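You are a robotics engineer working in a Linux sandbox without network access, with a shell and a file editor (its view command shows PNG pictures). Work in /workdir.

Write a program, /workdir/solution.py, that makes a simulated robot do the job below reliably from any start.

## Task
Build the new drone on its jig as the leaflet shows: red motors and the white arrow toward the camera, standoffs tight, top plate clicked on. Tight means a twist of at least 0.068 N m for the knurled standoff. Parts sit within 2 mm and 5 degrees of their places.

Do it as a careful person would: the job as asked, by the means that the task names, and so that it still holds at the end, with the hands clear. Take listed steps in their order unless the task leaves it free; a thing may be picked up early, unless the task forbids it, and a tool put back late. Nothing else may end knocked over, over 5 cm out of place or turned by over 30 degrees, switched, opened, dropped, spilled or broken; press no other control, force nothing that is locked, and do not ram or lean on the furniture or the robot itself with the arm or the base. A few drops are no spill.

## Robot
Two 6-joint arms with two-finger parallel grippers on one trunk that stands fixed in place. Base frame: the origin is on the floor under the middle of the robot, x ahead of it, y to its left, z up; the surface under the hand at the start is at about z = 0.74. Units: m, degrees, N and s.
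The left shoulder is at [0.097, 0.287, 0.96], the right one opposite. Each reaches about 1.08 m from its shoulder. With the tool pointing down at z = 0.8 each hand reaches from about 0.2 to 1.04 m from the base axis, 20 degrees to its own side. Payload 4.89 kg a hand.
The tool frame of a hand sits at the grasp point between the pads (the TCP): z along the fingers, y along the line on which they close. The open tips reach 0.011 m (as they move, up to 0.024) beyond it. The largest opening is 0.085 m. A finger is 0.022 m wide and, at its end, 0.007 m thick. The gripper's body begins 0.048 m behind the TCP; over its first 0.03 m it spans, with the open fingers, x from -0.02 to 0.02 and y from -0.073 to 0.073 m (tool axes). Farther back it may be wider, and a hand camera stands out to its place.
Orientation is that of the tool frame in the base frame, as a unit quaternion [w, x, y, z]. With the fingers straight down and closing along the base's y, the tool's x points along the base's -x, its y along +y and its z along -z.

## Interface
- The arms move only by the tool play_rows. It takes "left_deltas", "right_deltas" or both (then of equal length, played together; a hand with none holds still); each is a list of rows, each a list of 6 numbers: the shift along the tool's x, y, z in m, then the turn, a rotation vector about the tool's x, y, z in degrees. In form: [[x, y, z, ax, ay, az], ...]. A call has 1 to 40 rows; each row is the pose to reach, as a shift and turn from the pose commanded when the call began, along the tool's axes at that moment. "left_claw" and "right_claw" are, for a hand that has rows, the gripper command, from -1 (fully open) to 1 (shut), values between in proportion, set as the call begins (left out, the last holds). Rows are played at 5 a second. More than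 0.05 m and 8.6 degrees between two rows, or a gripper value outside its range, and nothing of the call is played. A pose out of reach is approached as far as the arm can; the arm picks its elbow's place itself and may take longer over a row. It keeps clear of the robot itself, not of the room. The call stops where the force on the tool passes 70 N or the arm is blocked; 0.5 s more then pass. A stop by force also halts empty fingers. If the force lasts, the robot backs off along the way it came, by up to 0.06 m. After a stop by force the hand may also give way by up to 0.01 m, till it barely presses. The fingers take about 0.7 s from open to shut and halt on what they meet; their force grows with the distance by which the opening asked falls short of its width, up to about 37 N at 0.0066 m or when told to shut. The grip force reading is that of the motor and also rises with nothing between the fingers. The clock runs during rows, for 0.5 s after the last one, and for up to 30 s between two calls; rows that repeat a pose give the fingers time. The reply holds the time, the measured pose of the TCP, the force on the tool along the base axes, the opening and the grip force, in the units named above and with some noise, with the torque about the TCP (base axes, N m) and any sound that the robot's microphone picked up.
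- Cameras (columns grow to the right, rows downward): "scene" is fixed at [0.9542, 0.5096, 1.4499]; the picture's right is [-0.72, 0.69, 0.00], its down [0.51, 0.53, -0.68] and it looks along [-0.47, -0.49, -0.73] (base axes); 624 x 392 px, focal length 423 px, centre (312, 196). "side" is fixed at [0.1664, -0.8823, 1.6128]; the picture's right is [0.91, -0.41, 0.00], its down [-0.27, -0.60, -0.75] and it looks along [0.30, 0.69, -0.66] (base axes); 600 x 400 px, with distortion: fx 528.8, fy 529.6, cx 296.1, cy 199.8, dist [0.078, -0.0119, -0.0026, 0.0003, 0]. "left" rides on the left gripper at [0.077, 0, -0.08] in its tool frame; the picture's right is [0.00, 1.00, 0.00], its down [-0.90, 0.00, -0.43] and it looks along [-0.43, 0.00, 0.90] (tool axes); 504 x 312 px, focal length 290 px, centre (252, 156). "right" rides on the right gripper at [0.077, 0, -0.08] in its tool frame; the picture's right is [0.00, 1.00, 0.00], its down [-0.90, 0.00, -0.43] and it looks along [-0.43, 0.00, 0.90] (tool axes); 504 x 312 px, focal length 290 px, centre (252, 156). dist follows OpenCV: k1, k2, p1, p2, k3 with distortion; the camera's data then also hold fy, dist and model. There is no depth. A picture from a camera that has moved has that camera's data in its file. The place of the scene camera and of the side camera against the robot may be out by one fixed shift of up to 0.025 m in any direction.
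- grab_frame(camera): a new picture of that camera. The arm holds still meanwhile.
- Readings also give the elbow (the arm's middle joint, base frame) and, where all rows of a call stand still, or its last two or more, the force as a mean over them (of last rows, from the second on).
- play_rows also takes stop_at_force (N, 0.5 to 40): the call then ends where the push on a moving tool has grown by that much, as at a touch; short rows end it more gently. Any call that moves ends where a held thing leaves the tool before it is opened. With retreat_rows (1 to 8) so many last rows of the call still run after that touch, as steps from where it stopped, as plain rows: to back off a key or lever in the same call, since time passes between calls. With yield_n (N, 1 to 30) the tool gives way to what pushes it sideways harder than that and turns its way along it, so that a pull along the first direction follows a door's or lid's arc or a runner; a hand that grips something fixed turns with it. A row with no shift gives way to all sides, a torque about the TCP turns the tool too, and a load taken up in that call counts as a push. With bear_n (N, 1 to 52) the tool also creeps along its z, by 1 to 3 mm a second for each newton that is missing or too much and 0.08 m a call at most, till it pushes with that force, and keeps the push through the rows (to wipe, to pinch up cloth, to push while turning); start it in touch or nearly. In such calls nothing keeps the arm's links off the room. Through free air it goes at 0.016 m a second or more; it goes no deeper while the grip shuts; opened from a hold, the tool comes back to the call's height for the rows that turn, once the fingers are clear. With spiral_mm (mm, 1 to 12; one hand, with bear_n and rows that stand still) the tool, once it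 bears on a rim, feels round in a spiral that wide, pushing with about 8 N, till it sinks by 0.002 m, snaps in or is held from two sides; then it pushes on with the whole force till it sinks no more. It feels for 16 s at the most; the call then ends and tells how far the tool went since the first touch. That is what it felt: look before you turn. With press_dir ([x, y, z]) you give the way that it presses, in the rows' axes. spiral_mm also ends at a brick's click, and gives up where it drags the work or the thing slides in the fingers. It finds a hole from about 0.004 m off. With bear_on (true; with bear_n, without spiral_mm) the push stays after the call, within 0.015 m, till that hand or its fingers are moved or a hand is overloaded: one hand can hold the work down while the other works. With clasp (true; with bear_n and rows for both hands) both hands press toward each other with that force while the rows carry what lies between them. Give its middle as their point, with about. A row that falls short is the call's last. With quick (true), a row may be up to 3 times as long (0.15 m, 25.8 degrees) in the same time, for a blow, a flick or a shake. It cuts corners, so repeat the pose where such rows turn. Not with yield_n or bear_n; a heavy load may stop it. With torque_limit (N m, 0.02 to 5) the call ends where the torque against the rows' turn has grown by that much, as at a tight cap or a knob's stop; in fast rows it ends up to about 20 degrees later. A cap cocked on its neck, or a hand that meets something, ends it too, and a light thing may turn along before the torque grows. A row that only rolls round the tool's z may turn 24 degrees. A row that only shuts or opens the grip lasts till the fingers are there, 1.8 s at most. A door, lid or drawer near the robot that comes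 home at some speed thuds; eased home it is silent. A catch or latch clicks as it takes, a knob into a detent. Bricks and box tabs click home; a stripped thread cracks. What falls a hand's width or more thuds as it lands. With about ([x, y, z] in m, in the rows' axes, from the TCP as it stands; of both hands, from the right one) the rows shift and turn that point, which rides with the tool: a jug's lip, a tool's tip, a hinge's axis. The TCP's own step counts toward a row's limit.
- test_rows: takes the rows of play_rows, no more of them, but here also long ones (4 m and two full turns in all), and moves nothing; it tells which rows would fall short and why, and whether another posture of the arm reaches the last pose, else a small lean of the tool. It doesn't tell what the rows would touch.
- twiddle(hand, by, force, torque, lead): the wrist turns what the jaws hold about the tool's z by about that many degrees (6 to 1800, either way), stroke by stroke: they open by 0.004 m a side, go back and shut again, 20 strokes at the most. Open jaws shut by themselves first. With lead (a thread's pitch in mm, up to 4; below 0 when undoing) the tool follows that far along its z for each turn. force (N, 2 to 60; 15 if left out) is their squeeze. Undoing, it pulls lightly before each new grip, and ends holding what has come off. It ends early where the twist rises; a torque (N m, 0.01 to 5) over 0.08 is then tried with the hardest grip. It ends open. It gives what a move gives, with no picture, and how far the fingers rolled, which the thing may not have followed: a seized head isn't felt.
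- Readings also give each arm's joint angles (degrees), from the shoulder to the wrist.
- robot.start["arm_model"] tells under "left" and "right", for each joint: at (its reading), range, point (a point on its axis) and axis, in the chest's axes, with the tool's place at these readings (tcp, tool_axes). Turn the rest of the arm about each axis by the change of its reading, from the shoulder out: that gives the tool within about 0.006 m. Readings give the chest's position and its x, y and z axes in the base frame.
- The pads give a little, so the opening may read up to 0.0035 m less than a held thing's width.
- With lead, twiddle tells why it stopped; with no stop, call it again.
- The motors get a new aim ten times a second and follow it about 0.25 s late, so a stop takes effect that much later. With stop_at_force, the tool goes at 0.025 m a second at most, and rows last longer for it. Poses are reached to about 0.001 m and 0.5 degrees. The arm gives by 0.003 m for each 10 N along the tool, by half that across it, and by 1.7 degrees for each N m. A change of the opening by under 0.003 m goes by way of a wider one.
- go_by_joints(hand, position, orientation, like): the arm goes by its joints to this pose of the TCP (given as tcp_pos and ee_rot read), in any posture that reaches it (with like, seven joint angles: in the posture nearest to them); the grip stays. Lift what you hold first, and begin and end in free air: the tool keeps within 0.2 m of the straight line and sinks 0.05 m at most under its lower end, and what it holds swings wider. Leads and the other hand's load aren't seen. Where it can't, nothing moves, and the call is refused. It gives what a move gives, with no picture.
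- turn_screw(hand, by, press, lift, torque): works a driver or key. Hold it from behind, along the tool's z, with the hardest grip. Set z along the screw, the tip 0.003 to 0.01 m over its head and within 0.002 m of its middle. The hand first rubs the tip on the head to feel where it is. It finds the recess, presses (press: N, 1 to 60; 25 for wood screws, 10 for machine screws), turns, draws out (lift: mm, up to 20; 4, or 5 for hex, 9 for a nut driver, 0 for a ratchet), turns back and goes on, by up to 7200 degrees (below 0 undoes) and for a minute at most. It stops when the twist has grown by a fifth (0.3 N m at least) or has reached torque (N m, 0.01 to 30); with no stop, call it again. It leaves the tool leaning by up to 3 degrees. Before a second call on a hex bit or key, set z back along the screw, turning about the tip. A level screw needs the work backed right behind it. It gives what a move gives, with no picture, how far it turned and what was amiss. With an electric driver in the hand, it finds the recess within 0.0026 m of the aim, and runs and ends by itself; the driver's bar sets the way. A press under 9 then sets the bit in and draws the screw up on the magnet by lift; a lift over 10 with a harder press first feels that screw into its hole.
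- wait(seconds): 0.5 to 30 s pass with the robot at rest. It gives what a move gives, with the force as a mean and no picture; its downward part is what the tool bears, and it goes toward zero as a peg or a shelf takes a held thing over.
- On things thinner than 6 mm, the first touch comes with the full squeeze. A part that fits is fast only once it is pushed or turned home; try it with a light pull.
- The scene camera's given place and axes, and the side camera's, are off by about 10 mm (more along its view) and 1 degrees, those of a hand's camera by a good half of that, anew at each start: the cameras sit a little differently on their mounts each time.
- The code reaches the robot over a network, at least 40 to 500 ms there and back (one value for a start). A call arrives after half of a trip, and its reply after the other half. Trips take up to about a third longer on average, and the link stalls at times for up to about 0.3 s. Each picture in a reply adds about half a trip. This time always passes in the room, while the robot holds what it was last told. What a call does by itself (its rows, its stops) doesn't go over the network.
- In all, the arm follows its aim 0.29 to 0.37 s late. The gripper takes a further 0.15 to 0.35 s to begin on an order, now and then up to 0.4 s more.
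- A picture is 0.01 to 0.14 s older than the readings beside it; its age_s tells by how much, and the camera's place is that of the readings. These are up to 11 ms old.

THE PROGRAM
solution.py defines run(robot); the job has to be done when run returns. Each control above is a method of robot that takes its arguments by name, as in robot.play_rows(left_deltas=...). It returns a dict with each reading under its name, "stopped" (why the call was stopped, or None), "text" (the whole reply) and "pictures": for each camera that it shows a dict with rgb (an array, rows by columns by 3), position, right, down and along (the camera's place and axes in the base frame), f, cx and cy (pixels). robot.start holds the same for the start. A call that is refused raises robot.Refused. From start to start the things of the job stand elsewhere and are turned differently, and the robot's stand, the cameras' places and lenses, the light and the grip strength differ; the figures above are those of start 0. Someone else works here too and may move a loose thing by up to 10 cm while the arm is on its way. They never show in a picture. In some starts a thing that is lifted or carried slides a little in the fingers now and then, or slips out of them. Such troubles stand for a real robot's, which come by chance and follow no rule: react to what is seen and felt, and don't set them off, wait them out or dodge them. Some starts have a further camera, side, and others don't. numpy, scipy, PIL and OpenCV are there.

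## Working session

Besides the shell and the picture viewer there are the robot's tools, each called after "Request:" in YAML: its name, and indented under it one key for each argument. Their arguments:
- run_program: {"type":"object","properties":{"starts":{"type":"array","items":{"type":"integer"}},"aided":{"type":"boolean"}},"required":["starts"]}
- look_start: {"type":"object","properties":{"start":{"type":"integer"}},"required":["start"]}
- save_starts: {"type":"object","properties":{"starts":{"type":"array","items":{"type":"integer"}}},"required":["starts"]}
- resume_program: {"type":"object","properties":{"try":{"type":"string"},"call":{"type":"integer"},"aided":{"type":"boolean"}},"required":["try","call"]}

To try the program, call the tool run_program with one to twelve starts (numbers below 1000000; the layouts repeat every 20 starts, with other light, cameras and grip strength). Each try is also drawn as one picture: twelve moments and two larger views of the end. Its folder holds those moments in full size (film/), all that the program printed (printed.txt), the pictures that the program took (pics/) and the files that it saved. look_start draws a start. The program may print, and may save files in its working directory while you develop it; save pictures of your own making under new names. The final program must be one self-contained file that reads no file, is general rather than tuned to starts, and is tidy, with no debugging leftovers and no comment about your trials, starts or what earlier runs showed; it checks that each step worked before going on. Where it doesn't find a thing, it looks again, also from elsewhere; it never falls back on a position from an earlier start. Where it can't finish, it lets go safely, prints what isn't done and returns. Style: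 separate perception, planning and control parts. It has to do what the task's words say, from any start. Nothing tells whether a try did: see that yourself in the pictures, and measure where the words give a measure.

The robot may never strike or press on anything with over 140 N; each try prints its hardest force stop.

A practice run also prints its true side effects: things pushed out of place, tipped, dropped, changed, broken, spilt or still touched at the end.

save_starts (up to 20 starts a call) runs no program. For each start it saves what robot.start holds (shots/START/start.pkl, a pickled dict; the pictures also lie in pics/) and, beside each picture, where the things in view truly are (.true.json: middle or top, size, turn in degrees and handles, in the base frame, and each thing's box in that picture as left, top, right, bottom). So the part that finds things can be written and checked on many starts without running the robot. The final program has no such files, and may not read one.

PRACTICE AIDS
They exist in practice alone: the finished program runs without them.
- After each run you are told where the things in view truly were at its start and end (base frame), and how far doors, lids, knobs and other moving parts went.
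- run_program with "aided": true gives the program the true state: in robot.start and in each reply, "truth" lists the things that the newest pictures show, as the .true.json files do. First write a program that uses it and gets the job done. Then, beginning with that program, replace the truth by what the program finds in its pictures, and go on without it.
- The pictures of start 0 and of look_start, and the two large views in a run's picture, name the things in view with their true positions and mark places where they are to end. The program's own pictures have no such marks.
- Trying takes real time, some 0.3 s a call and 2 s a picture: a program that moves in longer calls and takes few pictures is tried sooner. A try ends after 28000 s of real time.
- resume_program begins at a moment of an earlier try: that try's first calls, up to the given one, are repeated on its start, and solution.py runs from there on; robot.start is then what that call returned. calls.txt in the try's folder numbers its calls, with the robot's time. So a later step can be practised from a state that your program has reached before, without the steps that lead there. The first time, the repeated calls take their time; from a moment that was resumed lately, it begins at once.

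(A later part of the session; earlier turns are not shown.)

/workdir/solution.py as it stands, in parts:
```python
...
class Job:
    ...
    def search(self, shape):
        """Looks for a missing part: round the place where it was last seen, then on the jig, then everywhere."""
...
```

Request:
run_program:
  starts: [4000,4001,4002,4003,4015,4016,4017,4018,4019,4004]

```text
start 4000: the program ran to its end; ended at 1212 s after 470 calls; force stops 0; side effects: none; picture: runs/031_start4000/film.png
truly, at the start (base frame, m): bottom plate middle [0.434, 0.285, 0.752], turned -16.0 degrees; red motor arm middle [0.624, -0.166, 0.76], turned 101.0 degrees; red motor arm middle [0.683, 0.153, 0.76], turned 46.0 degrees; blue motor arm middle [0.717, 0.3, 0.76], turned -50.0 degrees; blue motor arm middle [0.776, -0.182, 0.76], turned -106.0 degrees; clamp plate middle [0.493, -0.023, 0.752], turned -142.0 degrees; flight controller middle [0.477, -0.096, 0.745], turned 7.0 degrees; knurled standoff middle [0.528, -0.166, 0.752], turned 45.0 degrees; knurled standoff middle [0.436, 0.12, 0.752], turned 5.0 degrees; knurled standoff middle [0.55, 0.235, 0.755], turned 108.0 degrees; knurled standoff middle [0.643, 0.231, 0.752], turned -34.0 degrees; top plate middle [0.596, -0.296, 0.751], turned -24.0 degrees; brown flat box right front ear middle [0.508, 0.493, 0.741], turned to -0.0 degrees (shut 90.0, open 0.0); camera box middle [0.556, 0.375, 0.75], turned -85.0 degrees; brown flat box right side middle [0.605, 0.493, 0.741], turned to -0.0 degrees (shut 90.0, open 0.0); brown flat box front wall middle [0.509, 0.6, 0.741], turned to -0.0 degrees (shut 90.0, open 0.0)
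truly, at the end (base frame, m): bottom plate middle [0.646, 0.0, 0.776], turned -90.0 degrees; red motor arm middle [0.599, -0.048, 0.787], turned -135.0 degrees; red motor arm middle [0.598, 0.047, 0.787], turned 135.0 degrees; blue motor arm middle [0.693, 0.047, 0.787], turned 45.0 degrees; blue motor arm middle [0.694, -0.048, 0.787], turned -45.0 degrees; clamp plate middle [0.646, 0.0, 0.779], turned -180.0 degrees; flight controller middle [0.646, 0.0, 0.781], turned -90.0 degrees; knurled standoff middle [0.625, -0.021, 0.786], turned 68.0 degrees; knurled standoff middle [0.667, -0.021, 0.786], turned -60.0 degrees; knurled standoff middle [0.667, 0.021, 0.786], turned 132.0 degrees; knurled standoff middle [0.625, 0.021, 0.786], turned -93.0 degrees; top plate middle [0.646, 0.0, 0.803], turned -90.0 degrees; brown flat box inner wall middle [0.453, 0.6, 0.741], turned to -0.0 degrees (shut 90.0, open 0.0); brown flat box right front ear middle [0.508, 0.493, 0.741], turned to -0.0 degrees (shut 90.0, open 0.0); brown flat box wall top middle [0.481, 0.6, 0.741], turned to -0.0 degrees (shut 90.0, open 0.0); brown flat box front wall middle [0.509, 0.6, 0.741], turned to -0.0 degrees (shut 90.0, open 0.0)
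truly, parts that move: brown flat box right front ear turns from 90 (shut) to 0 (open) degrees: -0 at the start, -0 to -0 on the way, -0 at the end; brown flat box right side turns from 90 (shut) to 0 (open) degrees: -0 at the start, -0 to -0 on the way, -0 at the end; brown flat box front wall turns from 90 (shut) to 0 (open) degrees: -0 at the start, -0 to -0 on the way, -0 at the end; brown flat box inner wall turns from 90 (shut) to 0 (open) degrees: -0 at the start, -0 to -0 on the way, -0 at the end; brown flat box wall top turns from 90 (shut) to 0 (open) degrees: -0 at the start, -0 to -0 on the way, -0 at the end; brown flat box right back ear turns from 90 (shut) to 0 (open) degrees: 0 at the start, 0 to 0 on the way, 0 at the end; brown flat box right lid wing turns from 90 (shut) to 0 (open) degrees: 0 at the start, 0 to 0 on the way, 0 at the end
The drone is built.

start 4001: the program ran to its end; ended at 1175 s after 449 calls; force stops 0; side effects: none; picture: runs/031_start4001/film.png
truly, at the start (base frame, m): bottom plate middle [0.336, 0.151, 0.752], turned -3.0 degrees; red motor arm middle [0.698, -0.371, 0.76], turned 87.0 degrees; red motor arm middle [0.644, 0.156, 0.76], turned -87.0 degrees; blue motor arm middle [0.365, 0.341, 0.76], turned -110.0 degrees; blue motor arm middle [0.625, -0.278, 0.76], turned -112.0 degrees; clamp plate middle [0.416, -0.329, 0.754], turned 127.0 degrees; flight controller middle [0.684, -0.14, 0.745], turned -68.0 degrees; knurled standoff middle [0.616, 0.271, 0.752], turned -124.0 degrees; knurled standoff middle [0.408, -0.098, 0.752], turned 178.0 degrees; knurled standoff middle [0.345, -0.098, 0.752], turned 57.0 degrees; knurled standoff middle [0.527, 0.148, 0.752], turned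 -14.0 degrees; top plate middle [0.453, -0.219, 0.751], turned 156.0 degrees; camera box middle [0.456, 0.325, 0.75], turned -85.0 degrees; drone leaflet middle [0.855, -0.082, 0.873], turned -84.0 degrees; brown flat box right back ear middle [0.6, 0.443, 0.741], turned to 0.0 degrees (shut 90.0, open 0.0); brown flat box right side middle [0.505, 0.443, 0.741], turned to -0.0 degrees (shut 90.0, open 0.0)
truly, at the end (base frame, m): bottom plate middle [0.545, -0.05, 0.776], turned -90.0 degrees; red motor arm middle [0.498, -0.003, 0.787], turned 135.0 degrees; red motor arm middle [0.499, -0.098, 0.787], turned -135.0 degrees; blue motor arm middle [0.594, -0.003, 0.787], turned 45.0 degrees; blue motor arm middle [0.593, -0.098, 0.787], turned -45.0 degrees; clamp plate middle [0.546, -0.05, 0.779], turned 90.0 degrees; flight controller middle [0.546, -0.05, 0.781], turned -91.0 degrees; knurled standoff middle [0.567, -0.029, 0.786], turned -100.0 degrees; knurled standoff middle [0.525, -0.071, 0.786], turned -160.0 degrees; knurled standoff middle [0.567, -0.071, 0.786], turned -2.0 degrees; knurled standoff middle [0.525, -0.029, 0.786], turned -69.0 degrees; top plate middle [0.546, -0.05, 0.803], turned 90.0 degrees; brown flat box front wall middle [0.409, 0.55, 0.741], turned to -0.0 degrees (shut 90.0, open 0.0); brown flat box wall top middle [0.381, 0.55, 0.741], turned to -0.0 degrees (shut 90.0, open 0.0); brown flat box inner wall middle [0.353, 0.55, 0.741], turned to -0.0 degrees (shut 90.0, open 0.0); brown flat box right front ear middle [0.408, 0.443, 0.741], turned to -0.0 degrees (shut 90.0, open 0.0)
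truly, parts that move: brown flat box right back ear turns from 90 (shut) to 0 (open) degrees: 0 at the start, 0 to 0 on the way, 0 at the end; brown flat box right side turns from 90 (shut) to 0 (open) degrees: -0 at the start, -0 to -0 on the way, -0 at the end; brown flat box front wall turns from 90 (shut) to 0 (open) degrees: -0 at the start, -0 to -0 on the way, -0 at the end; brown flat box wall top turns from 90 (shut) to 0 (open) degrees: -0 at the start, -0 to -0 on the way, -0 at the end; brown flat box inner wall turns from 90 (shut) to 0 (open) degrees: -0 at the start, -0 to -0 on the way, -0 at the end; brown flat box right front ear turns from 90 (shut) to 0 (open) degrees: -0 at the start, -0 to -0 on the way, -0 at the end; brown flat box right lid wing turns from 90 (shut) to 0 (open) degrees: 0 at the start, 0 to 0 on the way, 0 at the end
The drone is built.

start 4002: the program ran to its end; ended at 1273 s after 501 calls; force stops 0; side effects: none; picture: runs/031_start4002/film.png
truly, at the start (base frame, m): bottom plate middle [0.524, 0.185, 0.764], turned -116.0 degrees; red motor arm middle [0.598, -0.356, 0.76], turned 137.0 degrees; red motor arm middle [0.815, 0.16, 0.76], turned -75.0 degrees; blue motor arm middle [0.707, 0.167, 0.76], turned -95.0 degrees; blue motor arm middle [0.73, -0.278, 0.76], turned -105.0 degrees; clamp plate middle [0.485, -0.272, 0.747], turned -89.0 degrees; flight controller middle [0.568, -0.102, 0.745], turned -80.0 degrees; knurled standoff middle [0.522, -0.15, 0.752], turned 179.0 degrees; knurled standoff middle [0.642, 0.227, 0.752], turned 159.0 degrees; knurled standoff middle [0.607, 0.079, 0.752], turned 164.0 degrees; knurled standoff middle [0.657, 0.139, 0.752], turned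 -19.0 degrees; top plate middle [0.615, -0.2, 0.751], turned -132.0 degrees; camera box middle [0.606, 0.325, 0.75], turned -85.0 degrees; brown flat box right front ear middle [0.558, 0.443, 0.741], turned to -0.0 degrees (shut 90.0, open 0.0); brown flat box right side middle [0.655, 0.443, 0.741], turned to -0.0 degrees (shut 90.0, open 0.0); brown flat box right back ear middle [0.75, 0.443, 0.741], turned to 0.0 degrees (shut 90.0, open 0.0)
truly, at the end (base frame, m): bottom plate middle [0.695, -0.05, 0.776], turned -90.0 degrees; red motor arm middle [0.648, -0.003, 0.787], turned 135.0 degrees; red motor arm middle [0.649, -0.098, 0.787], turned -135.0 degrees; blue motor arm middle [0.744, -0.098, 0.787], turned -45.0 degrees; blue motor arm middle [0.743, -0.003, 0.787], turned 45.0 degrees; clamp plate middle [0.696, -0.051, 0.779], turned -90.0 degrees; flight controller middle [0.696, -0.051, 0.781], turned -90.0 degrees; knurled standoff middle [0.717, -0.029, 0.786], turned -158.0 degrees; knurled standoff middle [0.717, -0.071, 0.786], turned -158.0 degrees; knurled standoff middle [0.675, -0.071, 0.786], turned 104.0 degrees; knurled standoff middle [0.675, -0.029, 0.786], turned -80.0 degrees; top plate middle [0.696, -0.05, 0.803], turned -90.0 degrees; brown flat box inner wall middle [0.503, 0.55, 0.741], turned to -0.0 degrees (shut 90.0, open 0.0); brown flat box wall top middle [0.531, 0.55, 0.741], turned to -0.0 degrees (shut 90.0, open 0.0); brown flat box front wall middle [0.559, 0.55, 0.741], turned to -0.0 degrees (shut 90.0, open 0.0); brown flat box right front ear middle [0.558, 0.443, 0.741], turned to -0.0 degrees (shut 90.0, open 0.0)
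truly, parts that move: brown flat box right front ear turns from 90 (shut) to 0 (open) degrees: -0 at the start, -0 to -0 on the way, -0 at the end; brown flat box right side turns from 90 (shut) to 0 (open) degrees: -0 at the start, -0 to -0 on the way, -0 at the end; brown flat box right back ear turns from 90 (shut) to 0 (open) degrees: 0 at the start, 0 to 0 on the way, 0 at the end; brown flat box inner wall turns from 90 (shut) to 0 (open) degrees: -0 at the start, -0 to -0 on the way, -0 at the end; brown flat box wall top turns from 90 (shut) to 0 (open) degrees: -0 at the start, -0 to -0 on the way, -0 at the end; brown flat box front wall turns from 90 (shut) to 0 (open) degrees: -0 at the start, -0 to -0 on the way, -0 at the end; brown flat box right lid wing turns from 90 (shut) to 0 (open) degrees: 0 at the start, 0 to 0 on the way, 0 at the end
The drone is built.

start 4003: the program ran to its end; ended at 1619 s after 583 calls; force stops 0; side effects: none; picture: runs/031_start4003/film.png
truly, at the start (base frame, m): bottom plate middle [0.497, 0.255, 0.763], turned 83.0 degrees; red motor arm middle [0.694, -0.23, 0.76], turned 169.0 degrees; red motor arm middle [0.734, 0.228, 0.76], turned 15.0 degrees; blue motor arm middle [0.681, 0.381, 0.76], turned -76.0 degrees; blue motor arm middle [0.693, -0.287, 0.76], turned 0.0 degrees; clamp plate middle [0.613, 0.041, 0.755], turned 139.0 degrees; flight controller middle [0.456, -0.135, 0.745], turned 162.0 degrees; knurled standoff middle [0.415, 0.019, 0.752], turned -110.0 degrees; knurled standoff middle [0.511, -0.042, 0.752], turned -90.0 degrees; knurled standoff middle [0.601, 0.13, 0.752], turned -34.0 degrees; knurled standoff middle [0.746, -0.153, 0.752], turned 77.0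 degrees; top plate middle [0.562, -0.175, 0.751], turned -74.0 degrees; camera box middle [0.556, 0.375, 0.75], turned -85.0 degrees; brown flat box right side middle [0.605, 0.493, 0.741], turned to -0.0 degrees (shut 90.0, open 0.0); brown flat box right front ear middle [0.508, 0.493, 0.741], turned to -0.0 degrees (shut 90.0, open 0.0); drone leaflet middle [0.874, -0.078, 0.873], turned -89.0 degrees
truly, at the end (base frame, m): bottom plate middle [0.646, 0.0, 0.776], turned -90.0 degrees; red motor arm middle [0.598, -0.047, 0.787], turned -136.0 degrees; red motor arm middle [0.599, 0.048, 0.787], turned 135.0 degrees; blue motor arm middle [0.694, -0.048, 0.787], turned -45.0 degrees; blue motor arm middle [0.694, 0.048, 0.787], turned 45.0 degrees; clamp plate middle [0.646, 0.0, 0.779], turned 180.0 degrees; flight controller middle [0.646, 0.0, 0.781], turned -90.0 degrees; knurled standoff middle [0.667, -0.021, 0.786], turned -169.0 degrees; knurled standoff middle [0.625, -0.021, 0.786], turned -70.0 degrees; knurled standoff middle [0.625, 0.021, 0.786], turned -42.0 degrees; knurled standoff middle [0.667, 0.021, 0.786], turned 98.0 degrees; top plate middle [0.646, 0.0, 0.803], turned -90.0 degrees; brown flat box inner wall middle [0.453, 0.6, 0.741], turned to -0.0 degrees (shut 90.0, open 0.0); brown flat box right front ear middle [0.508, 0.493, 0.741], turned to -0.0 degrees (shut 90.0, open 0.0); brown flat box wall top middle [0.481, 0.6, 0.741], turned to -0.0 degrees (shut 90.0, open 0.0); brown flat box front wall middle [0.509, 0.6, 0.741], turned to -0.0 degrees (shut 90.0, open 0.0)
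truly, parts that move: brown flat box right side turns from 90 (shut) to 0 (open) degrees: -0 at the start, -0 to -0 on the way, -0 at the end; brown flat box right front ear turns from 90 (shut) to 0 (open) degrees: -0 at the start, -0 to -0 on the way, -0 at the end; brown flat box inner wall turns from 90 (shut) to 0 (open) degrees: -0 at the start, -0 to -0 on the way, -0 at the end; brown flat box wall top turns from 90 (shut) to 0 (open) degrees: -0 at the start, -0 to -0 on the way, -0 at the end; brown flat box front wall turns from 90 (shut) to 0 (open) degrees: -0 at the start, -0 to -0 on the way, -0 at the end; brown flat box right back ear turns from 90 (shut) to 0 (open) degrees: 0 at the start, 0 to 0 on the way, 0 at the end; brown flat box right lid wing turns from 90 (shut) to 0 (open) degrees: 0 at the start, 0 to 0 on the way, 0 at the end
Trouble: the left hand stopped on its way: stopped in row 21 (left hand): the held thing left the tool; the commanded pose is now the measured one.
Trouble: the left hand stopped on its way: stopped in row 1 (left hand): the held thing left the tool; the commanded pose is now the measured one.
Trouble: the right hand stopped on its way: stopped in row 1 (right hand): the held thing left the tool; the commanded pose is now the measured one.
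The drone is built.

start 4015: the program ran to its end; ended at 1274 s after 559 calls; force stops 0; side effects: none; picture: runs/031_start4015/film.png
truly, at the start (base frame, m): bottom plate middle [0.434, 0.122, 0.755], turned -172.0 degrees; red motor arm middle [0.676, -0.259, 0.76], turned -90.0 degrees; red motor arm middle [0.824, 0.239, 0.76], turned 173.0 degrees; blue motor arm middle [0.708, 0.126, 0.76], turned 50.0 degrees; blue motor arm middle [0.764, -0.265, 0.76], turned -65.0 degrees; clamp plate middle [0.477, -0.029, 0.76], turned -82.0 degrees; flight controller middle [0.436, -0.156, 0.745], turned 52.0 degrees; knurled standoff middle [0.582, -0.088, 0.76], turned 74.0 degrees; knurled standoff middle [0.531, -0.17, 0.752], turned 77.0 degrees; knurled standoff middle [0.786, -0.097, 0.752], turned 123.0 degrees; knurled standoff middle [0.48, -0.135, 0.752], turned 142.0 degrees; top plate middle [0.6, -0.204, 0.751], turned 177.0 degrees; timer cover middle [0.716, -0.65, 0.777], turned -90.0 degrees; camera box middle [0.556, 0.325, 0.75], turned -85.0 degrees; brown flat box right front ear middle [0.508, 0.443, 0.741], turned to -0.0 degrees (shut 90.0, open 0.0); brown flat box right side middle [0.605, 0.443, 0.741], turned to -0.0 degrees (shut 90.0, open 0.0)
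truly, at the end (base frame, m): bottom plate middle [0.645, -0.05, 0.776], turned -90.0 degrees; red motor arm middle [0.598, -0.003, 0.787], turned 135.0 degrees; red motor arm middle [0.599, -0.098, 0.787], turned -135.0 degrees; blue motor arm middle [0.694, -0.002, 0.787], turned 45.0 degrees; blue motor arm middle [0.694, -0.098, 0.787], turned -45.0 degrees; clamp plate middle [0.645, -0.05, 0.779], turned -90.0 degrees; flight controller middle [0.646, -0.05, 0.781], turned -90.0 degrees; knurled standoff middle [0.667, -0.029, 0.786], turned 98.0 degrees; knurled standoff middle [0.625, -0.071, 0.786], turned 79.0 degrees; knurled standoff middle [0.667, -0.071, 0.786], turned 57.0 degrees; knurled standoff middle [0.625, -0.029, 0.786], turned 80.0 degrees; top plate middle [0.646, -0.05, 0.803], turned 90.0 degrees; brown flat box inner wall middle [0.453, 0.55, 0.741], turned to -0.0 degrees (shut 90.0, open 0.0); brown flat box wall top middle [0.48, 0.55, 0.741], turned to -0.0 degrees (shut 90.0, open 0.0); brown flat box front wall middle [0.509, 0.55, 0.741], turned to -0.0 degrees (shut 90.0, open 0.0); brown flat box right front ear middle [0.508, 0.443, 0.741], turned to -0.0 degrees (shut 90.0, open 0.0)
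truly, parts that move: brown flat box right front ear turns from 90 (shut) to 0 (open) degrees: -0 at the start, -0 to -0 on the way, -0 at the end; brown flat box right side turns from 90 (shut) to 0 (open) degrees: -0 at the start, -0 to -0 on the way, -0 at the end; brown flat box inner wall turns from 90 (shut) to 0 (open) degrees: -0 at the start, -0 to -0 on the way, -0 at the end; brown flat box wall top turns from 90 (shut) to 0 (open) degrees: -0 at the start, -0 to -0 on the way, -0 at the end; brown flat box front wall turns from 90 (shut) to 0 (open) degrees: -0 at the start, -0 to -0 on the way, -0 at the end; brown flat box right back ear turns from 90 (shut) to 0 (open) degrees: 0 at the start, 0 to 0 on the way, 0 at the end; brown flat box right lid wing turns from 90 (shut) to 0 (open) degrees: 0 at the start, 0 to 0 on the way, 0 at the end
Trouble: the right hand stopped on its way: stopped in row 1 (right hand): the held thing left the tool; the commanded pose is now the measured one.
The drone is built.

start 4016: the program ran to its end; ended at 1393 s after 574 calls; force stops 0; side effects: none; picture: runs/031_start4016/film.png
truly, at the start (base frame, m): bottom plate middle [0.494, 0.194, 0.76], turned 171.0 degrees; red motor arm middle [0.598, -0.073, 0.76], turned 2.0 degrees; red motor arm middle [0.762, 0.263, 0.76], turned 94.0 degrees; blue motor arm middle [0.415, 0.016, 0.76], turned -93.0 degrees; blue motor arm middle [0.79, -0.099, 0.76], turned 94.0 degrees; clamp plate middle [0.493, 0.018, 0.751], turned 143.0 degrees; flight controller middle [0.541, -0.184, 0.745], turned -1.0 degrees; knurled standoff middle [0.734, 0.015, 0.76], turned -69.0 degrees; knurled standoff middle [0.621, 0.366, 0.752], turned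 47.0 degrees; knurled standoff middle [0.605, 0.237, 0.752], turned 49.0 degrees; knurled standoff middle [0.768, 0.004, 0.752], turned 94.0 degrees; top plate middle [0.686, -0.183, 0.751], turned 175.0 degrees; camera box middle [0.556, 0.425, 0.75], turned -85.0 degrees; brown flat box right back ear middle [0.7, 0.543, 0.741], turned to 0.0 degrees (shut 90.0, open 0.0); brown flat box right side middle [0.605, 0.543, 0.741], turned to -0.0 degrees (shut 90.0, open 0.0); brown flat box right lid wing middle [0.796, 0.553, 0.741], turned to 0.0 degrees (shut 90.0, open 0.0)
truly, at the end (base frame, m): bottom plate middle [0.646, 0.05, 0.776], turned -90.0 degrees; red motor arm middle [0.599, 0.002, 0.787], turned -135.0 degrees; red motor arm middle [0.599, 0.097, 0.787], turned 135.0 degrees; blue motor arm middle [0.694, 0.002, 0.787], turned -45.0 degrees; blue motor arm middle [0.694, 0.097, 0.787], turned 45.0 degrees; clamp plate middle [0.647, 0.049, 0.779], turned 180.0 degrees; flight controller middle [0.647, 0.049, 0.781], turned -91.0 degrees; knurled standoff middle [0.625, 0.029, 0.786], turned -47.0 degrees; knurled standoff middle [0.668, 0.071, 0.786], turned 73.0 degrees; knurled standoff middle [0.626, 0.071, 0.786], turned -9.0 degrees; knurled standoff middle [0.667, 0.029, 0.786], turned 36.0 degrees; top plate middle [0.646, 0.05, 0.803], turned 90.0 degrees; brown flat box right front ear middle [0.508, 0.543, 0.741], turned to -0.0 degrees (shut 90.0, open 0.0); brown flat box inner wall middle [0.453, 0.65, 0.741], turned to -0.0 degrees (shut 90.0, open 0.0); brown flat box wall top middle [0.481, 0.65, 0.741], turned to -0.0 degrees (shut 90.0, open 0.0); camera box middle [0.556, 0.425, 0.75], turned -85.0 degrees
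truly, parts that move: brown flat box right back ear turns from 90 (shut) to 0 (open) degrees: 0 at the start, 0 to 0 on the way, 0 at the end; brown flat box right side turns from 90 (shut) to 0 (open) degrees: -0 at the start, -0 to -0 on the way, -0 at the end; brown flat box right lid wing turns from 90 (shut) to 0 (open) degrees: 0 at the start, 0 to 0 on the way, 0 at the end; brown flat box right front ear turns from 90 (shut) to 0 (open) degrees: -0 at the start, -0 to -0 on the way, -0 at the end; brown flat box inner wall turns from 90 (shut) to 0 (open) degrees: -0 at the start, -0 to -0 on the way, -0 at the end; brown flat box wall top turns from 90 (shut) to 0 (open) degrees: -0 at the start, -0 to -0 on the way, -0 at the end; brown flat box front wall turns from 90 (shut) to 0 (open) degrees: -0 at the start, -0 to -0 on the way, -0 at the end
Trouble: the left hand stopped on its way: stopped in row 1 (left hand): the held thing left the tool; the commanded pose is now the measured one.
The drone is built.

start 4017: the program ran to its end; ended at 1298 s after 525 calls; force stops 0; side effects: none; picture: runs/031_start4017/film.png
truly, at the start (base frame, m): bottom plate middle [0.381, 0.271, 0.765], turned 64.0 degrees; red motor arm middle [0.348, -0.236, 0.76], turned 68.0 degrees; red motor arm middle [0.541, 0.261, 0.76], turned 69.0 degrees; blue motor arm middle [0.705, 0.335, 0.76], turned -122.0 degrees; blue motor arm middle [0.697, -0.086, 0.76], turned -100.0 degrees; clamp plate middle [0.338, -0.122, 0.747], turned 75.0 degrees; flight controller middle [0.454, -0.137, 0.745], turned 80.0 degrees; knurled standoff middle [0.542, -0.134, 0.752], turned 49.0 degrees; knurled standoff middle [0.333, 0.073, 0.752],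 turned 6.0 degrees; knurled standoff middle [0.483, 0.038, 0.76], turned -45.0 degrees; knurled standoff middle [0.444, 0.149, 0.752], turned 21.0 degrees; top plate middle [0.539, -0.227, 0.751], turned -143.0 degrees; camera box middle [0.456, 0.375, 0.75], turned -85.0 degrees; brown flat box right side middle [0.505, 0.493, 0.741], turned to -0.0 degrees (shut 90.0, open 0.0); brown flat box right back ear middle [0.6, 0.493, 0.741], turned to 0.0 degrees (shut 90.0, open 0.0); brown flat box right front ear middle [0.408, 0.493, 0.741], turned to -0.0 degrees (shut 90.0, open 0.0)
truly, at the end (base frame, m): bottom plate middle [0.545, 0.0, 0.776], turned -90.0 degrees; red motor arm middle [0.498, -0.047, 0.787], turned -135.0 degrees; red motor arm middle [0.498, 0.048, 0.787], turned 135.0 degrees; blue motor arm middle [0.593, 0.048, 0.787], turned 45.0 degrees; blue motor arm middle [0.593, -0.047, 0.787], turned -45.0 degrees; clamp plate middle [0.545, 0.001, 0.779], turned 90.0 degrees; flight controller middle [0.545, 0.001, 0.781], turned -90.0 degrees; knurled standoff middle [0.525, -0.021, 0.786], turned 69.0 degrees; knurled standoff middle [0.567, -0.021, 0.786], turned -60.0 degrees; knurled standoff middle [0.567, 0.021, 0.786], turned -21.0 degrees; knurled standoff middle [0.525, 0.021, 0.786], turned -38.0 degrees; top plate middle [0.546, 0.0, 0.803], turned -90.0 degrees; brown flat box right front ear middle [0.408, 0.493, 0.741], turned to -0.0 degrees (shut 90.0, open 0.0); brown flat box front wall middle [0.409, 0.6, 0.741], turned to -0.0 degrees (shut 90.0, open 0.0); brown flat box wall top middle [0.381, 0.6, 0.741], turned to -0.0 degrees (shut 90.0, open 0.0); brown flat box inner wall middle [0.353, 0.6, 0.741], turned to -0.0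 degrees (shut 90.0, open 0.0)
truly, parts that move: brown flat box right side turns from 90 (shut) to 0 (open) degrees: -0 at the start, -0 to -0 on the way, -0 at the end; brown flat box right back ear turns from 90 (shut) to 0 (open) degrees: 0 at the start, 0 to 0 on the way, 0 at the end; brown flat box right front ear turns from 90 (shut) to 0 (open) degrees: -0 at the start, -0 to -0 on the way, -0 at the end; brown flat box front wall turns from 90 (shut) to 0 (open) degrees: -0 at the start, -0 to -0 on the way, -0 at the end; brown flat box wall top turns from 90 (shut) to 0 (open) degrees: -0 at the start, -0 to -0 on the way, -0 at the end; brown flat box inner wall turns from 90 (shut) to 0 (open) degrees: -0 at the start, -0 to -0 on the way, -0 at the end; brown flat box right lid wing turns from 90 (shut) to 0 (open) degrees: 0 at the start, 0 to 0 on the way, 0 at the end
The drone is built.

start 4018: the program ran to its end; ended at 1341 s after 515 calls; force stops 0; side effects: none; picture: runs/031_start4018/film.png
truly, at the start (base frame, m): bottom plate middle [0.459, 0.167, 0.761], turned 175.0 degrees; red motor arm middle [0.65, -0.245, 0.76], turned -145.0 degrees; red motor arm middle [0.768, 0.017, 0.76], turned -84.0 degrees; blue motor arm middle [0.664, 0.149, 0.76], turned -111.0 degrees; blue motor arm middle [0.761, -0.312, 0.76], turned -69.0 degrees; clamp plate middle [0.509, -0.269, 0.747], turned -103.0 degrees; flight controller middle [0.43, 0.108, 0.745], turned 146.0 degrees; knurled standoff middle [0.775, -0.134, 0.752], turned 109.0 degrees; knurled standoff middle [0.443, -0.221, 0.752], turned -136.0 degrees; knurled standoff middle [0.577, -0.072, 0.76], turned 128.0 degrees; knurled standoff middle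 [0.438, -0.168, 0.752], turned 58.0 degrees; top plate middle [0.593, -0.384, 0.751], turned -136.0 degrees; brown flat box right side middle [0.605, 0.393, 0.741], turned to -0.0 degrees (shut 90.0, open 0.0); brown flat box right back ear middle [0.7, 0.393, 0.741], turned to 0.0 degrees (shut 90.0, open 0.0); camera box middle [0.556, 0.275, 0.75], turned -85.0 degrees; brown flat box middle [0.605, 0.5, 0.741], turned -90.0 degrees
truly, at the end (base frame, m): bottom plate middle [0.645, -0.1, 0.776], turned -90.0 degrees; red motor arm middle [0.598, -0.053, 0.787], turned 135.0 degrees; red motor arm middle [0.598, -0.147, 0.787], turned -135.0 degrees; blue motor arm middle [0.693, -0.147, 0.787], turned -45.0 degrees; blue motor arm middle [0.693, -0.052, 0.787], turned 45.0 degrees; clamp plate middle [0.646, -0.1, 0.779], turned -90.0 degrees; flight controller middle [0.646, -0.1, 0.781], turned -90.0 degrees; knurled standoff middle [0.625, -0.121, 0.786], turned 131.0 degrees; knurled standoff middle [0.667, -0.079, 0.786], turned -114.0 degrees; knurled standoff middle [0.667, -0.121, 0.786], turned 69.0 degrees; knurled standoff middle [0.625, -0.079, 0.786], turned -3.0 degrees; top plate middle [0.646, -0.1, 0.803], turned -90.0 degrees; brown flat box inner wall middle [0.453, 0.5, 0.741], turned to -0.0 degrees (shut 90.0, open 0.0); brown flat box wall top middle [0.481, 0.5, 0.741], turned to -0.0 degrees (shut 90.0, open 0.0); brown flat box front wall middle [0.509, 0.5, 0.741], turned to -0.0 degrees (shut 90.0, open 0.0); brown flat box left front ear middle [0.508, 0.607, 0.741], turned to -0.0 degrees (shut 90.0, open 0.0)
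truly, parts that move: brown flat box right side turns from 90 (shut) to 0 (open) degrees: -0 at the start, -0 to -0 on the way, -0 at the end; brown flat box right back ear turns from 90 (shut) to 0 (open) degrees: 0 at the start, 0 to 0 on the way, 0 at the end; brown flat box inner wall turns from 90 (shut) to 0 (open) degrees: -0 at the start, -0 to -0 on the way, -0 at the end; brown flat box wall top turns from 90 (shut) to 0 (open) degrees: -0 at the start, -0 to -0 on the way, -0 at the end; brown flat box front wall turns from 90 (shut) to 0 (open) degrees: -0 at the start, -0 to -0 on the way, -0 at the end; brown flat box left front ear turns from 90 (shut) to 0 (open) degrees: -0 at the start, -0 to -0 on the way, -0 at the end; brown flat box right front ear turns from 90 (shut) to 0 (open) degrees: -0 at the start, -0 to -0 on the way, -0 at the end; brown flat box right lid wing turns from 90 (shut) to 0 (open) degrees: 0 at the start, 0 to 0 on the way, 0 at the end
The drone is built.

start 4019: the program ran to its end; ended at 1413 s after 541 calls; force stops 0; side effects: none; picture: runs/031_start4019/film.png
truly, at the start (base frame, m): bottom plate middle [0.334, 0.227, 0.752], turned -177.0 degrees; red motor arm middle [0.52, -0.228, 0.76], turned -179.0 degrees; red motor arm middle [0.469, 0.149, 0.76], turned 31.0 degrees; blue motor arm middle [0.721, 0.337, 0.76], turned -105.0 degrees; blue motor arm middle [0.59, 0.212, 0.76], turned 108.0 degrees; clamp plate middle [0.361, -0.129, 0.758], turned 18.0 degrees; knurled standoff middle [0.394, -0.056, 0.752], turned -115.0 degrees; knurled standoff middle [0.419, 0.069, 0.752], turned 102.0 degrees; knurled standoff middle [0.318, 0.032, 0.752], turned -128.0 degrees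; knurled standoff middle [0.429, -0.287, 0.752], turned 177.0 degrees; top plate middle [0.649, -0.143, 0.752], turned -146.0 degrees; brown flat box right back ear middle [0.6, 0.493, 0.741], turned to 0.0 degrees (shut 90.0, open 0.0); brown flat box right side middle [0.505, 0.493, 0.741], turned to -0.0 degrees (shut 90.0, open 0.0); brown flat box right lid wing middle [0.696, 0.503, 0.741], turned to 0.0 degrees (shut 90.0, open 0.0); brown flat box back wall middle [0.601, 0.6, 0.741], turned to -0.0 degrees (shut 90.0, open 0.0); brown flat box middle [0.505, 0.6, 0.741], turned -90.0 degrees
truly, at the end (base frame, m): bottom plate middle [0.546, 0.0, 0.776], turned -90.0 degrees; red motor arm middle [0.499, -0.048, 0.787], turned -135.0 degrees; red motor arm middle [0.498, 0.047, 0.787], turned 135.0 degrees; blue motor arm middle [0.594, 0.047, 0.787], turned 45.0 degrees; blue motor arm middle [0.594, -0.048, 0.787], turned -45.0 degrees; clamp plate middle [0.546, -0.001, 0.779], turned 0.0 degrees; knurled standoff middle [0.525, -0.021, 0.786], turned -92.0 degrees; knurled standoff middle [0.526, 0.021, 0.786], turned 42.0 degrees; knurled standoff middle [0.567, -0.021, 0.786], turned 170.0 degrees; knurled standoff middle [0.568, 0.021, 0.786], turned -163.0 degrees; top plate middle [0.546, 0.0, 0.803], turned -90.0 degrees; brown flat box right front ear middle [0.408, 0.493, 0.741], turned to -0.0 degrees (shut 90.0, open 0.0); brown flat box front wall middle [0.409, 0.6, 0.741], turned to -0.0 degrees (shut 90.0, open 0.0); brown flat box right side middle [0.505, 0.493, 0.741], turned to -0.0 degrees (shut 90.0, open 0.0); brown flat box middle [0.505, 0.6, 0.741], turned -90.0 degrees; camera box middle [0.456, 0.375, 0.75], turned -85.0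 degrees
truly, parts that move: brown flat box right back ear turns from 90 (shut) to 0 (open) degrees: 0 at the start, 0 to 0 on the way, 0 at the end; brown flat box right side turns from 90 (shut) to 0 (open) degrees: -0 at the start, -0 to -0 on the way, -0 at the end; brown flat box right lid wing turns from 90 (shut) to 0 (open) degrees: 0 at the start, 0 to 0 on the way, 0 at the end; brown flat box back wall turns from 90 (shut) to 0 (open) degrees: -0 at the start, -0 to -0 on the way, -0 at the end; brown flat box right front ear turns from 90 (shut) to 0 (open) degrees: -0 at the start, -0 to -0 on the way, -0 at the end; brown flat box front wall turns from 90 (shut) to 0 (open) degrees: -0 at the start, -0 to -0 on the way, -0 at the end; brown flat box wall top turns from 90 (shut) to 0 (open) degrees: -0 at the start, -0 to -0 on the way, -0 at the end; brown flat box inner wall turns from 90 (shut) to 0 (open) degrees: -0 at the start, -0 to -0 on the way, -0 at the end
The drone is built.

start 4004: the program ran to its end; ended at 1265 s after 564 calls; force stops 0; side effects: none; picture: runs/031_start4004/film.png
truly, at the start (base frame, m): bottom plate middle [0.441, 0.22, 0.763], turned -180.0 degrees; red motor arm middle [0.701, -0.185, 0.76], turned -79.0 degrees; red motor arm middle [0.644, 0.351, 0.76], turned 143.0 degrees; blue motor arm middle [0.543, 0.152, 0.76], turned -159.0 degrees; blue motor arm middle [0.722, -0.029, 0.76], turned -85.0 degrees; clamp plate middle [0.38, -0.055, 0.747], turned -123.0 degrees; flight controller middle [0.436, -0.183, 0.745], turned -154.0 degrees; knurled standoff middle [0.446, -0.111, 0.752], turned -109.0 degrees; knurled standoff middle [0.738, 0.058, 0.752], turned 93.0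 degrees; knurled standoff middle [0.574, 0.278, 0.752], turned -24.0 degrees; knurled standoff middle [0.637, -0.268, 0.752], turned 103.0 degrees; top plate middle [0.538, -0.192, 0.751], turned -82.0 degrees; camera box middle [0.506, 0.375, 0.75], turned -85.0 degrees; brown flat box right front ear middle [0.458, 0.493, 0.741], turned to -0.0 degrees (shut 90.0, open 0.0); brown flat box right side middle [0.555, 0.493, 0.741], turned to -0.0 degrees (shut 90.0, open 0.0); brown flat box right back ear middle [0.65, 0.494, 0.741], turned to 0.0 degrees (shut 90.0, open 0.0)
truly, at the end (base frame, m): bottom plate middle [0.596, 0.001, 0.776], turned -90.0 degrees; red motor arm middle [0.549, -0.047, 0.787], turned -135.0 degrees; red motor arm middle [0.549, 0.048, 0.787], turned 135.0 degrees; blue motor arm middle [0.644, 0.048, 0.787], turned 45.0 degrees; blue motor arm middle [0.644, -0.047, 0.787], turned -45.0 degrees; clamp plate middle [0.596, 0.0, 0.779], turned -90.0 degrees; flight controller middle [0.596, 0.0, 0.781], turned -90.0 degrees; knurled standoff middle [0.575, -0.02, 0.786], turned -87.0 degrees; knurled standoff middle [0.617, -0.02, 0.786], turned 29.0 degrees; knurled standoff middle [0.617, 0.022, 0.786], turned 0.0 degrees; knurled standoff middle [0.575, 0.022, 0.786], turned 44.0 degrees; top plate middle [0.596, 0.001, 0.803], turned -90.0 degrees; brown flat box right front ear middle [0.458, 0.493, 0.741], turned to -0.0 degrees (shut 90.0, open 0.0); brown flat box inner wall middle [0.402, 0.6, 0.741], turned to -0.0 degrees (shut 90.0, open 0.0); brown flat box wall top middle [0.43, 0.6, 0.741], turned to -0.0 degrees (shut 90.0, open 0.0); brown flat box front wall middle [0.459, 0.6, 0.741], turned to -0.0 degrees (shut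 90.0, open 0.0)
truly, parts that move: brown flat box right front ear turns from 90 (shut) to 0 (open) degrees: -0 at the start, -0 to -0 on the way, -0 at the end; brown flat box right side turns from 90 (shut) to 0 (open) degrees: -0 at the start, -0 to -0 on the way, -0 at the end; brown flat box right back ear turns from 90 (shut) to 0 (open) degrees: 0 at the start, 0 to 0 on the way, 0 at the end; brown flat box inner wall turns from 90 (shut) to 0 (open) degrees: -0 at the start, -0 to -0 on the way, -0 at the end; brown flat box wall top turns from 90 (shut) to 0 (open) degrees: -0 at the start, -0 to -0 on the way, -0 at the end; brown flat box front wall turns from 90 (shut) to 0 (open) degrees: -0 at the start, -0 to -0 on the way, -0 at the end; brown flat box right lid wing turns from 90 (shut) to 0 (open) degrees: 0 at the start, 0 to 0 on the way, 0 at the end
Trouble: the right hand stopped on its way: stopped in row 10 (right hand): the held thing left the tool; the commanded pose is now the measured one.
The drone is built.
```

```bash
cd /workdir; md5sum solution.py dev/final_030.py
cat > dev/ends.py <<'EOF'
# for each try of a run: a hand picture after the controller went in, and the last one
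import sys,glob,re,cv2,numpy as np
rows=[]
for d in sorted(glob.glob(f'/workdir/runs/{sys.argv[1]}_start*')):
    fs=sorted((f for f in glob.glob(d+'/pics/*.png') if re.search(r'\d+_(left|right)\.png$',f)),key=lambda f:int(f.split('/')[-1].split('_')[0]))
    def arrow(f):
        im=cv2.imread(f).astype(int); b,g,r=im[40:250,130:380].transpose(2,0,1)
        return ((g>r+25)&(g>b+5)&(g<130)&(r<70)).sum()
    k=next((k for k in range(len(fs)-4,len(fs)-40,-1) if arrow(fs[k])>900 and 'x' ),len(fs)-4)
    ims=[cv2.imread(f)[10:290,90:414] for f in (fs[k],fs[-1])]
    cv2.putText(ims[0],d.split('start')[-1]+' #'+fs[k].split('/')[-1][:3],(5,18),0,0.6,(0,255,255),2); rows.append(np.hstack(ims))
while len(rows)%2: rows.append(rows[0]*0)
cv2.imwrite('/workdir/v/a.png',np.vstack([np.hstack(rows[i:i+2]) for i in range(0,len(rows),2)]))
EOF
python3 dev/ends.py 031
```

```text
0be9843c33a08a268547acd77bf9c7e9  solution.py
0be9843c33a08a268547acd77bf9c7e9  dev/final_030.py
```

View /workdir/v/a.png

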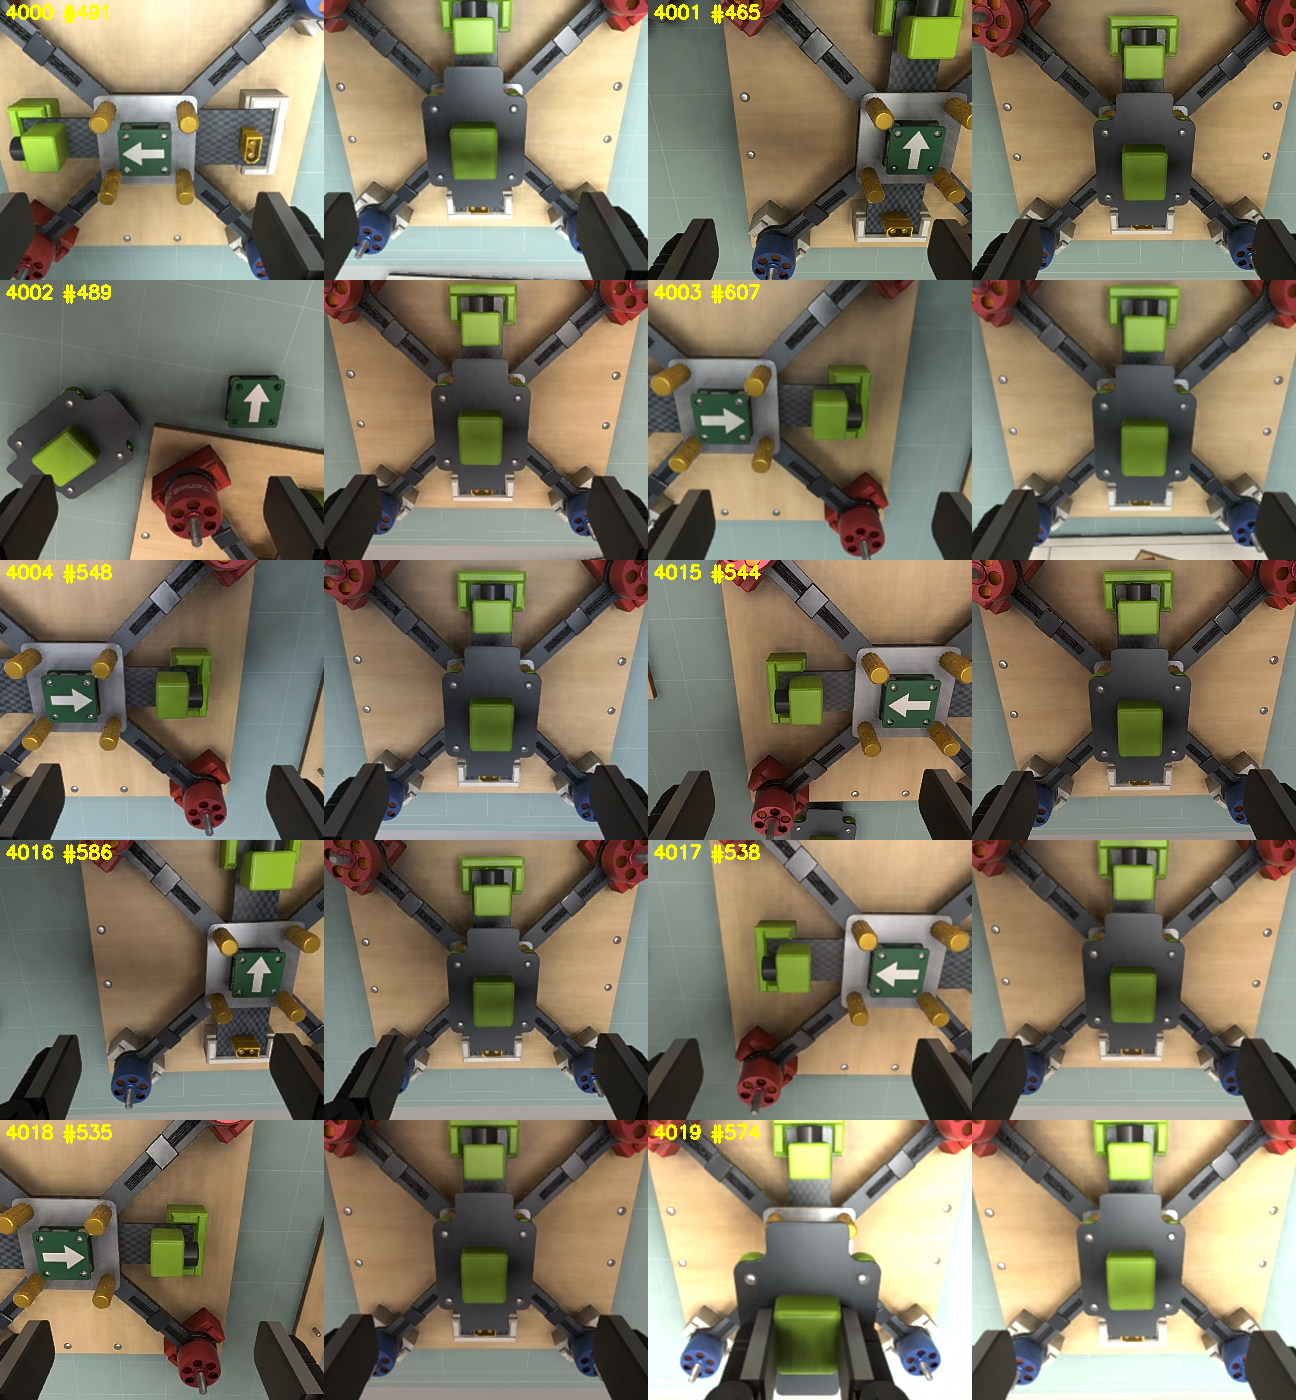

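View /workdir/runs/031_start4003/film.png

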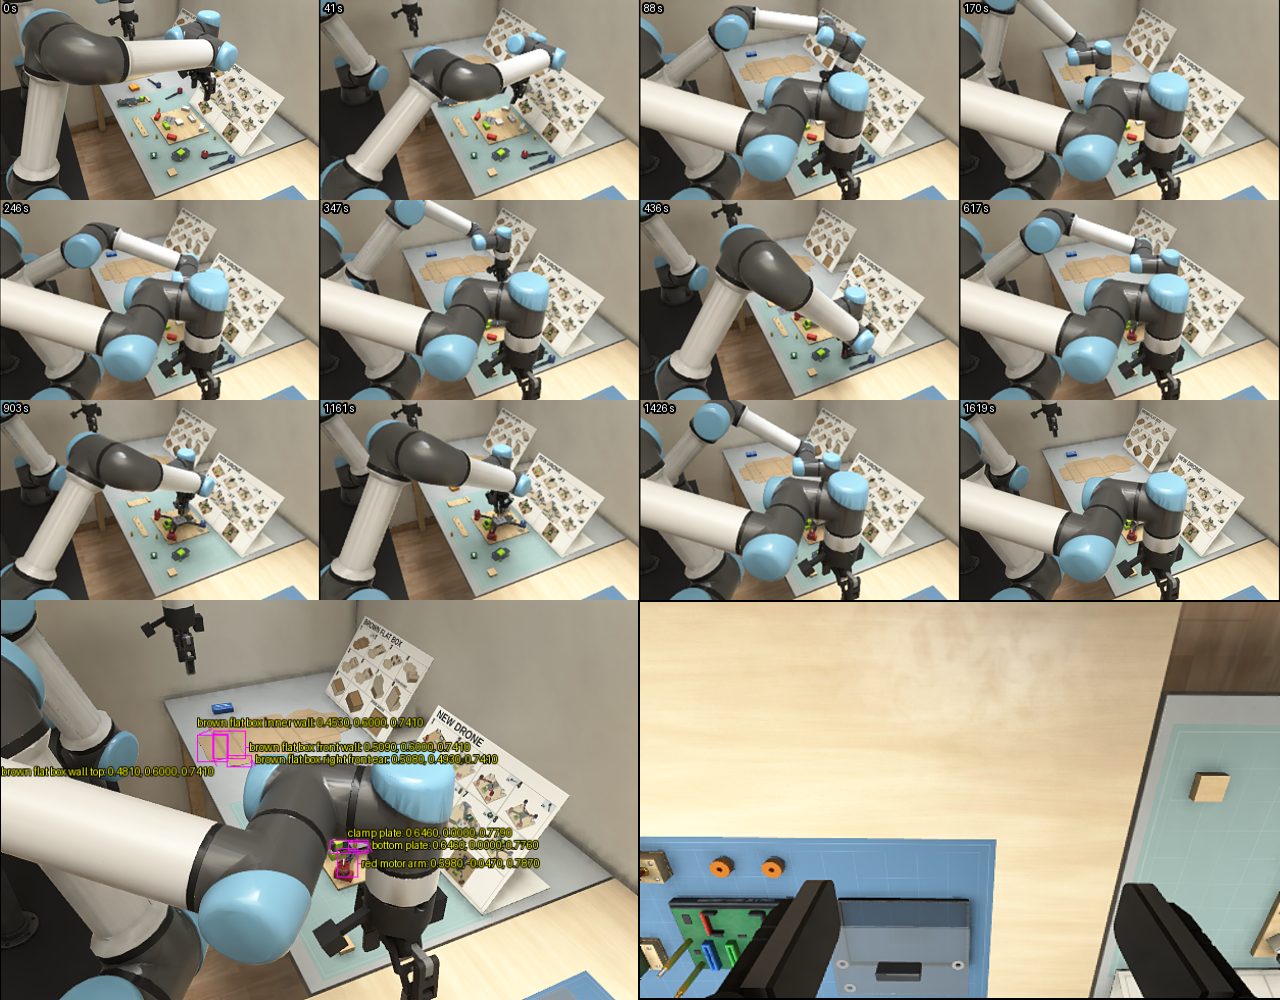

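```bash
cd /workdir; python3 - <<'EOF'
import glob,re,cv2,numpy as np
rows=[]
for s in (4002,4019):
    fs=sorted((f for f in glob.glob(f'runs/031_start{s}/pics/*.png') if re.search(r'\d+_(left|right)\.png$',f)),key=lambda f:int(f.split('/')[-1].split('_')[0]))
    rows.append(np.hstack([cv2.imread(f)[10:290,90:414] for f in fs[-11:-8]]))
cv2.imwrite('v/a.png',np.vstack(rows))
EOF
```

```text
(no output)
```

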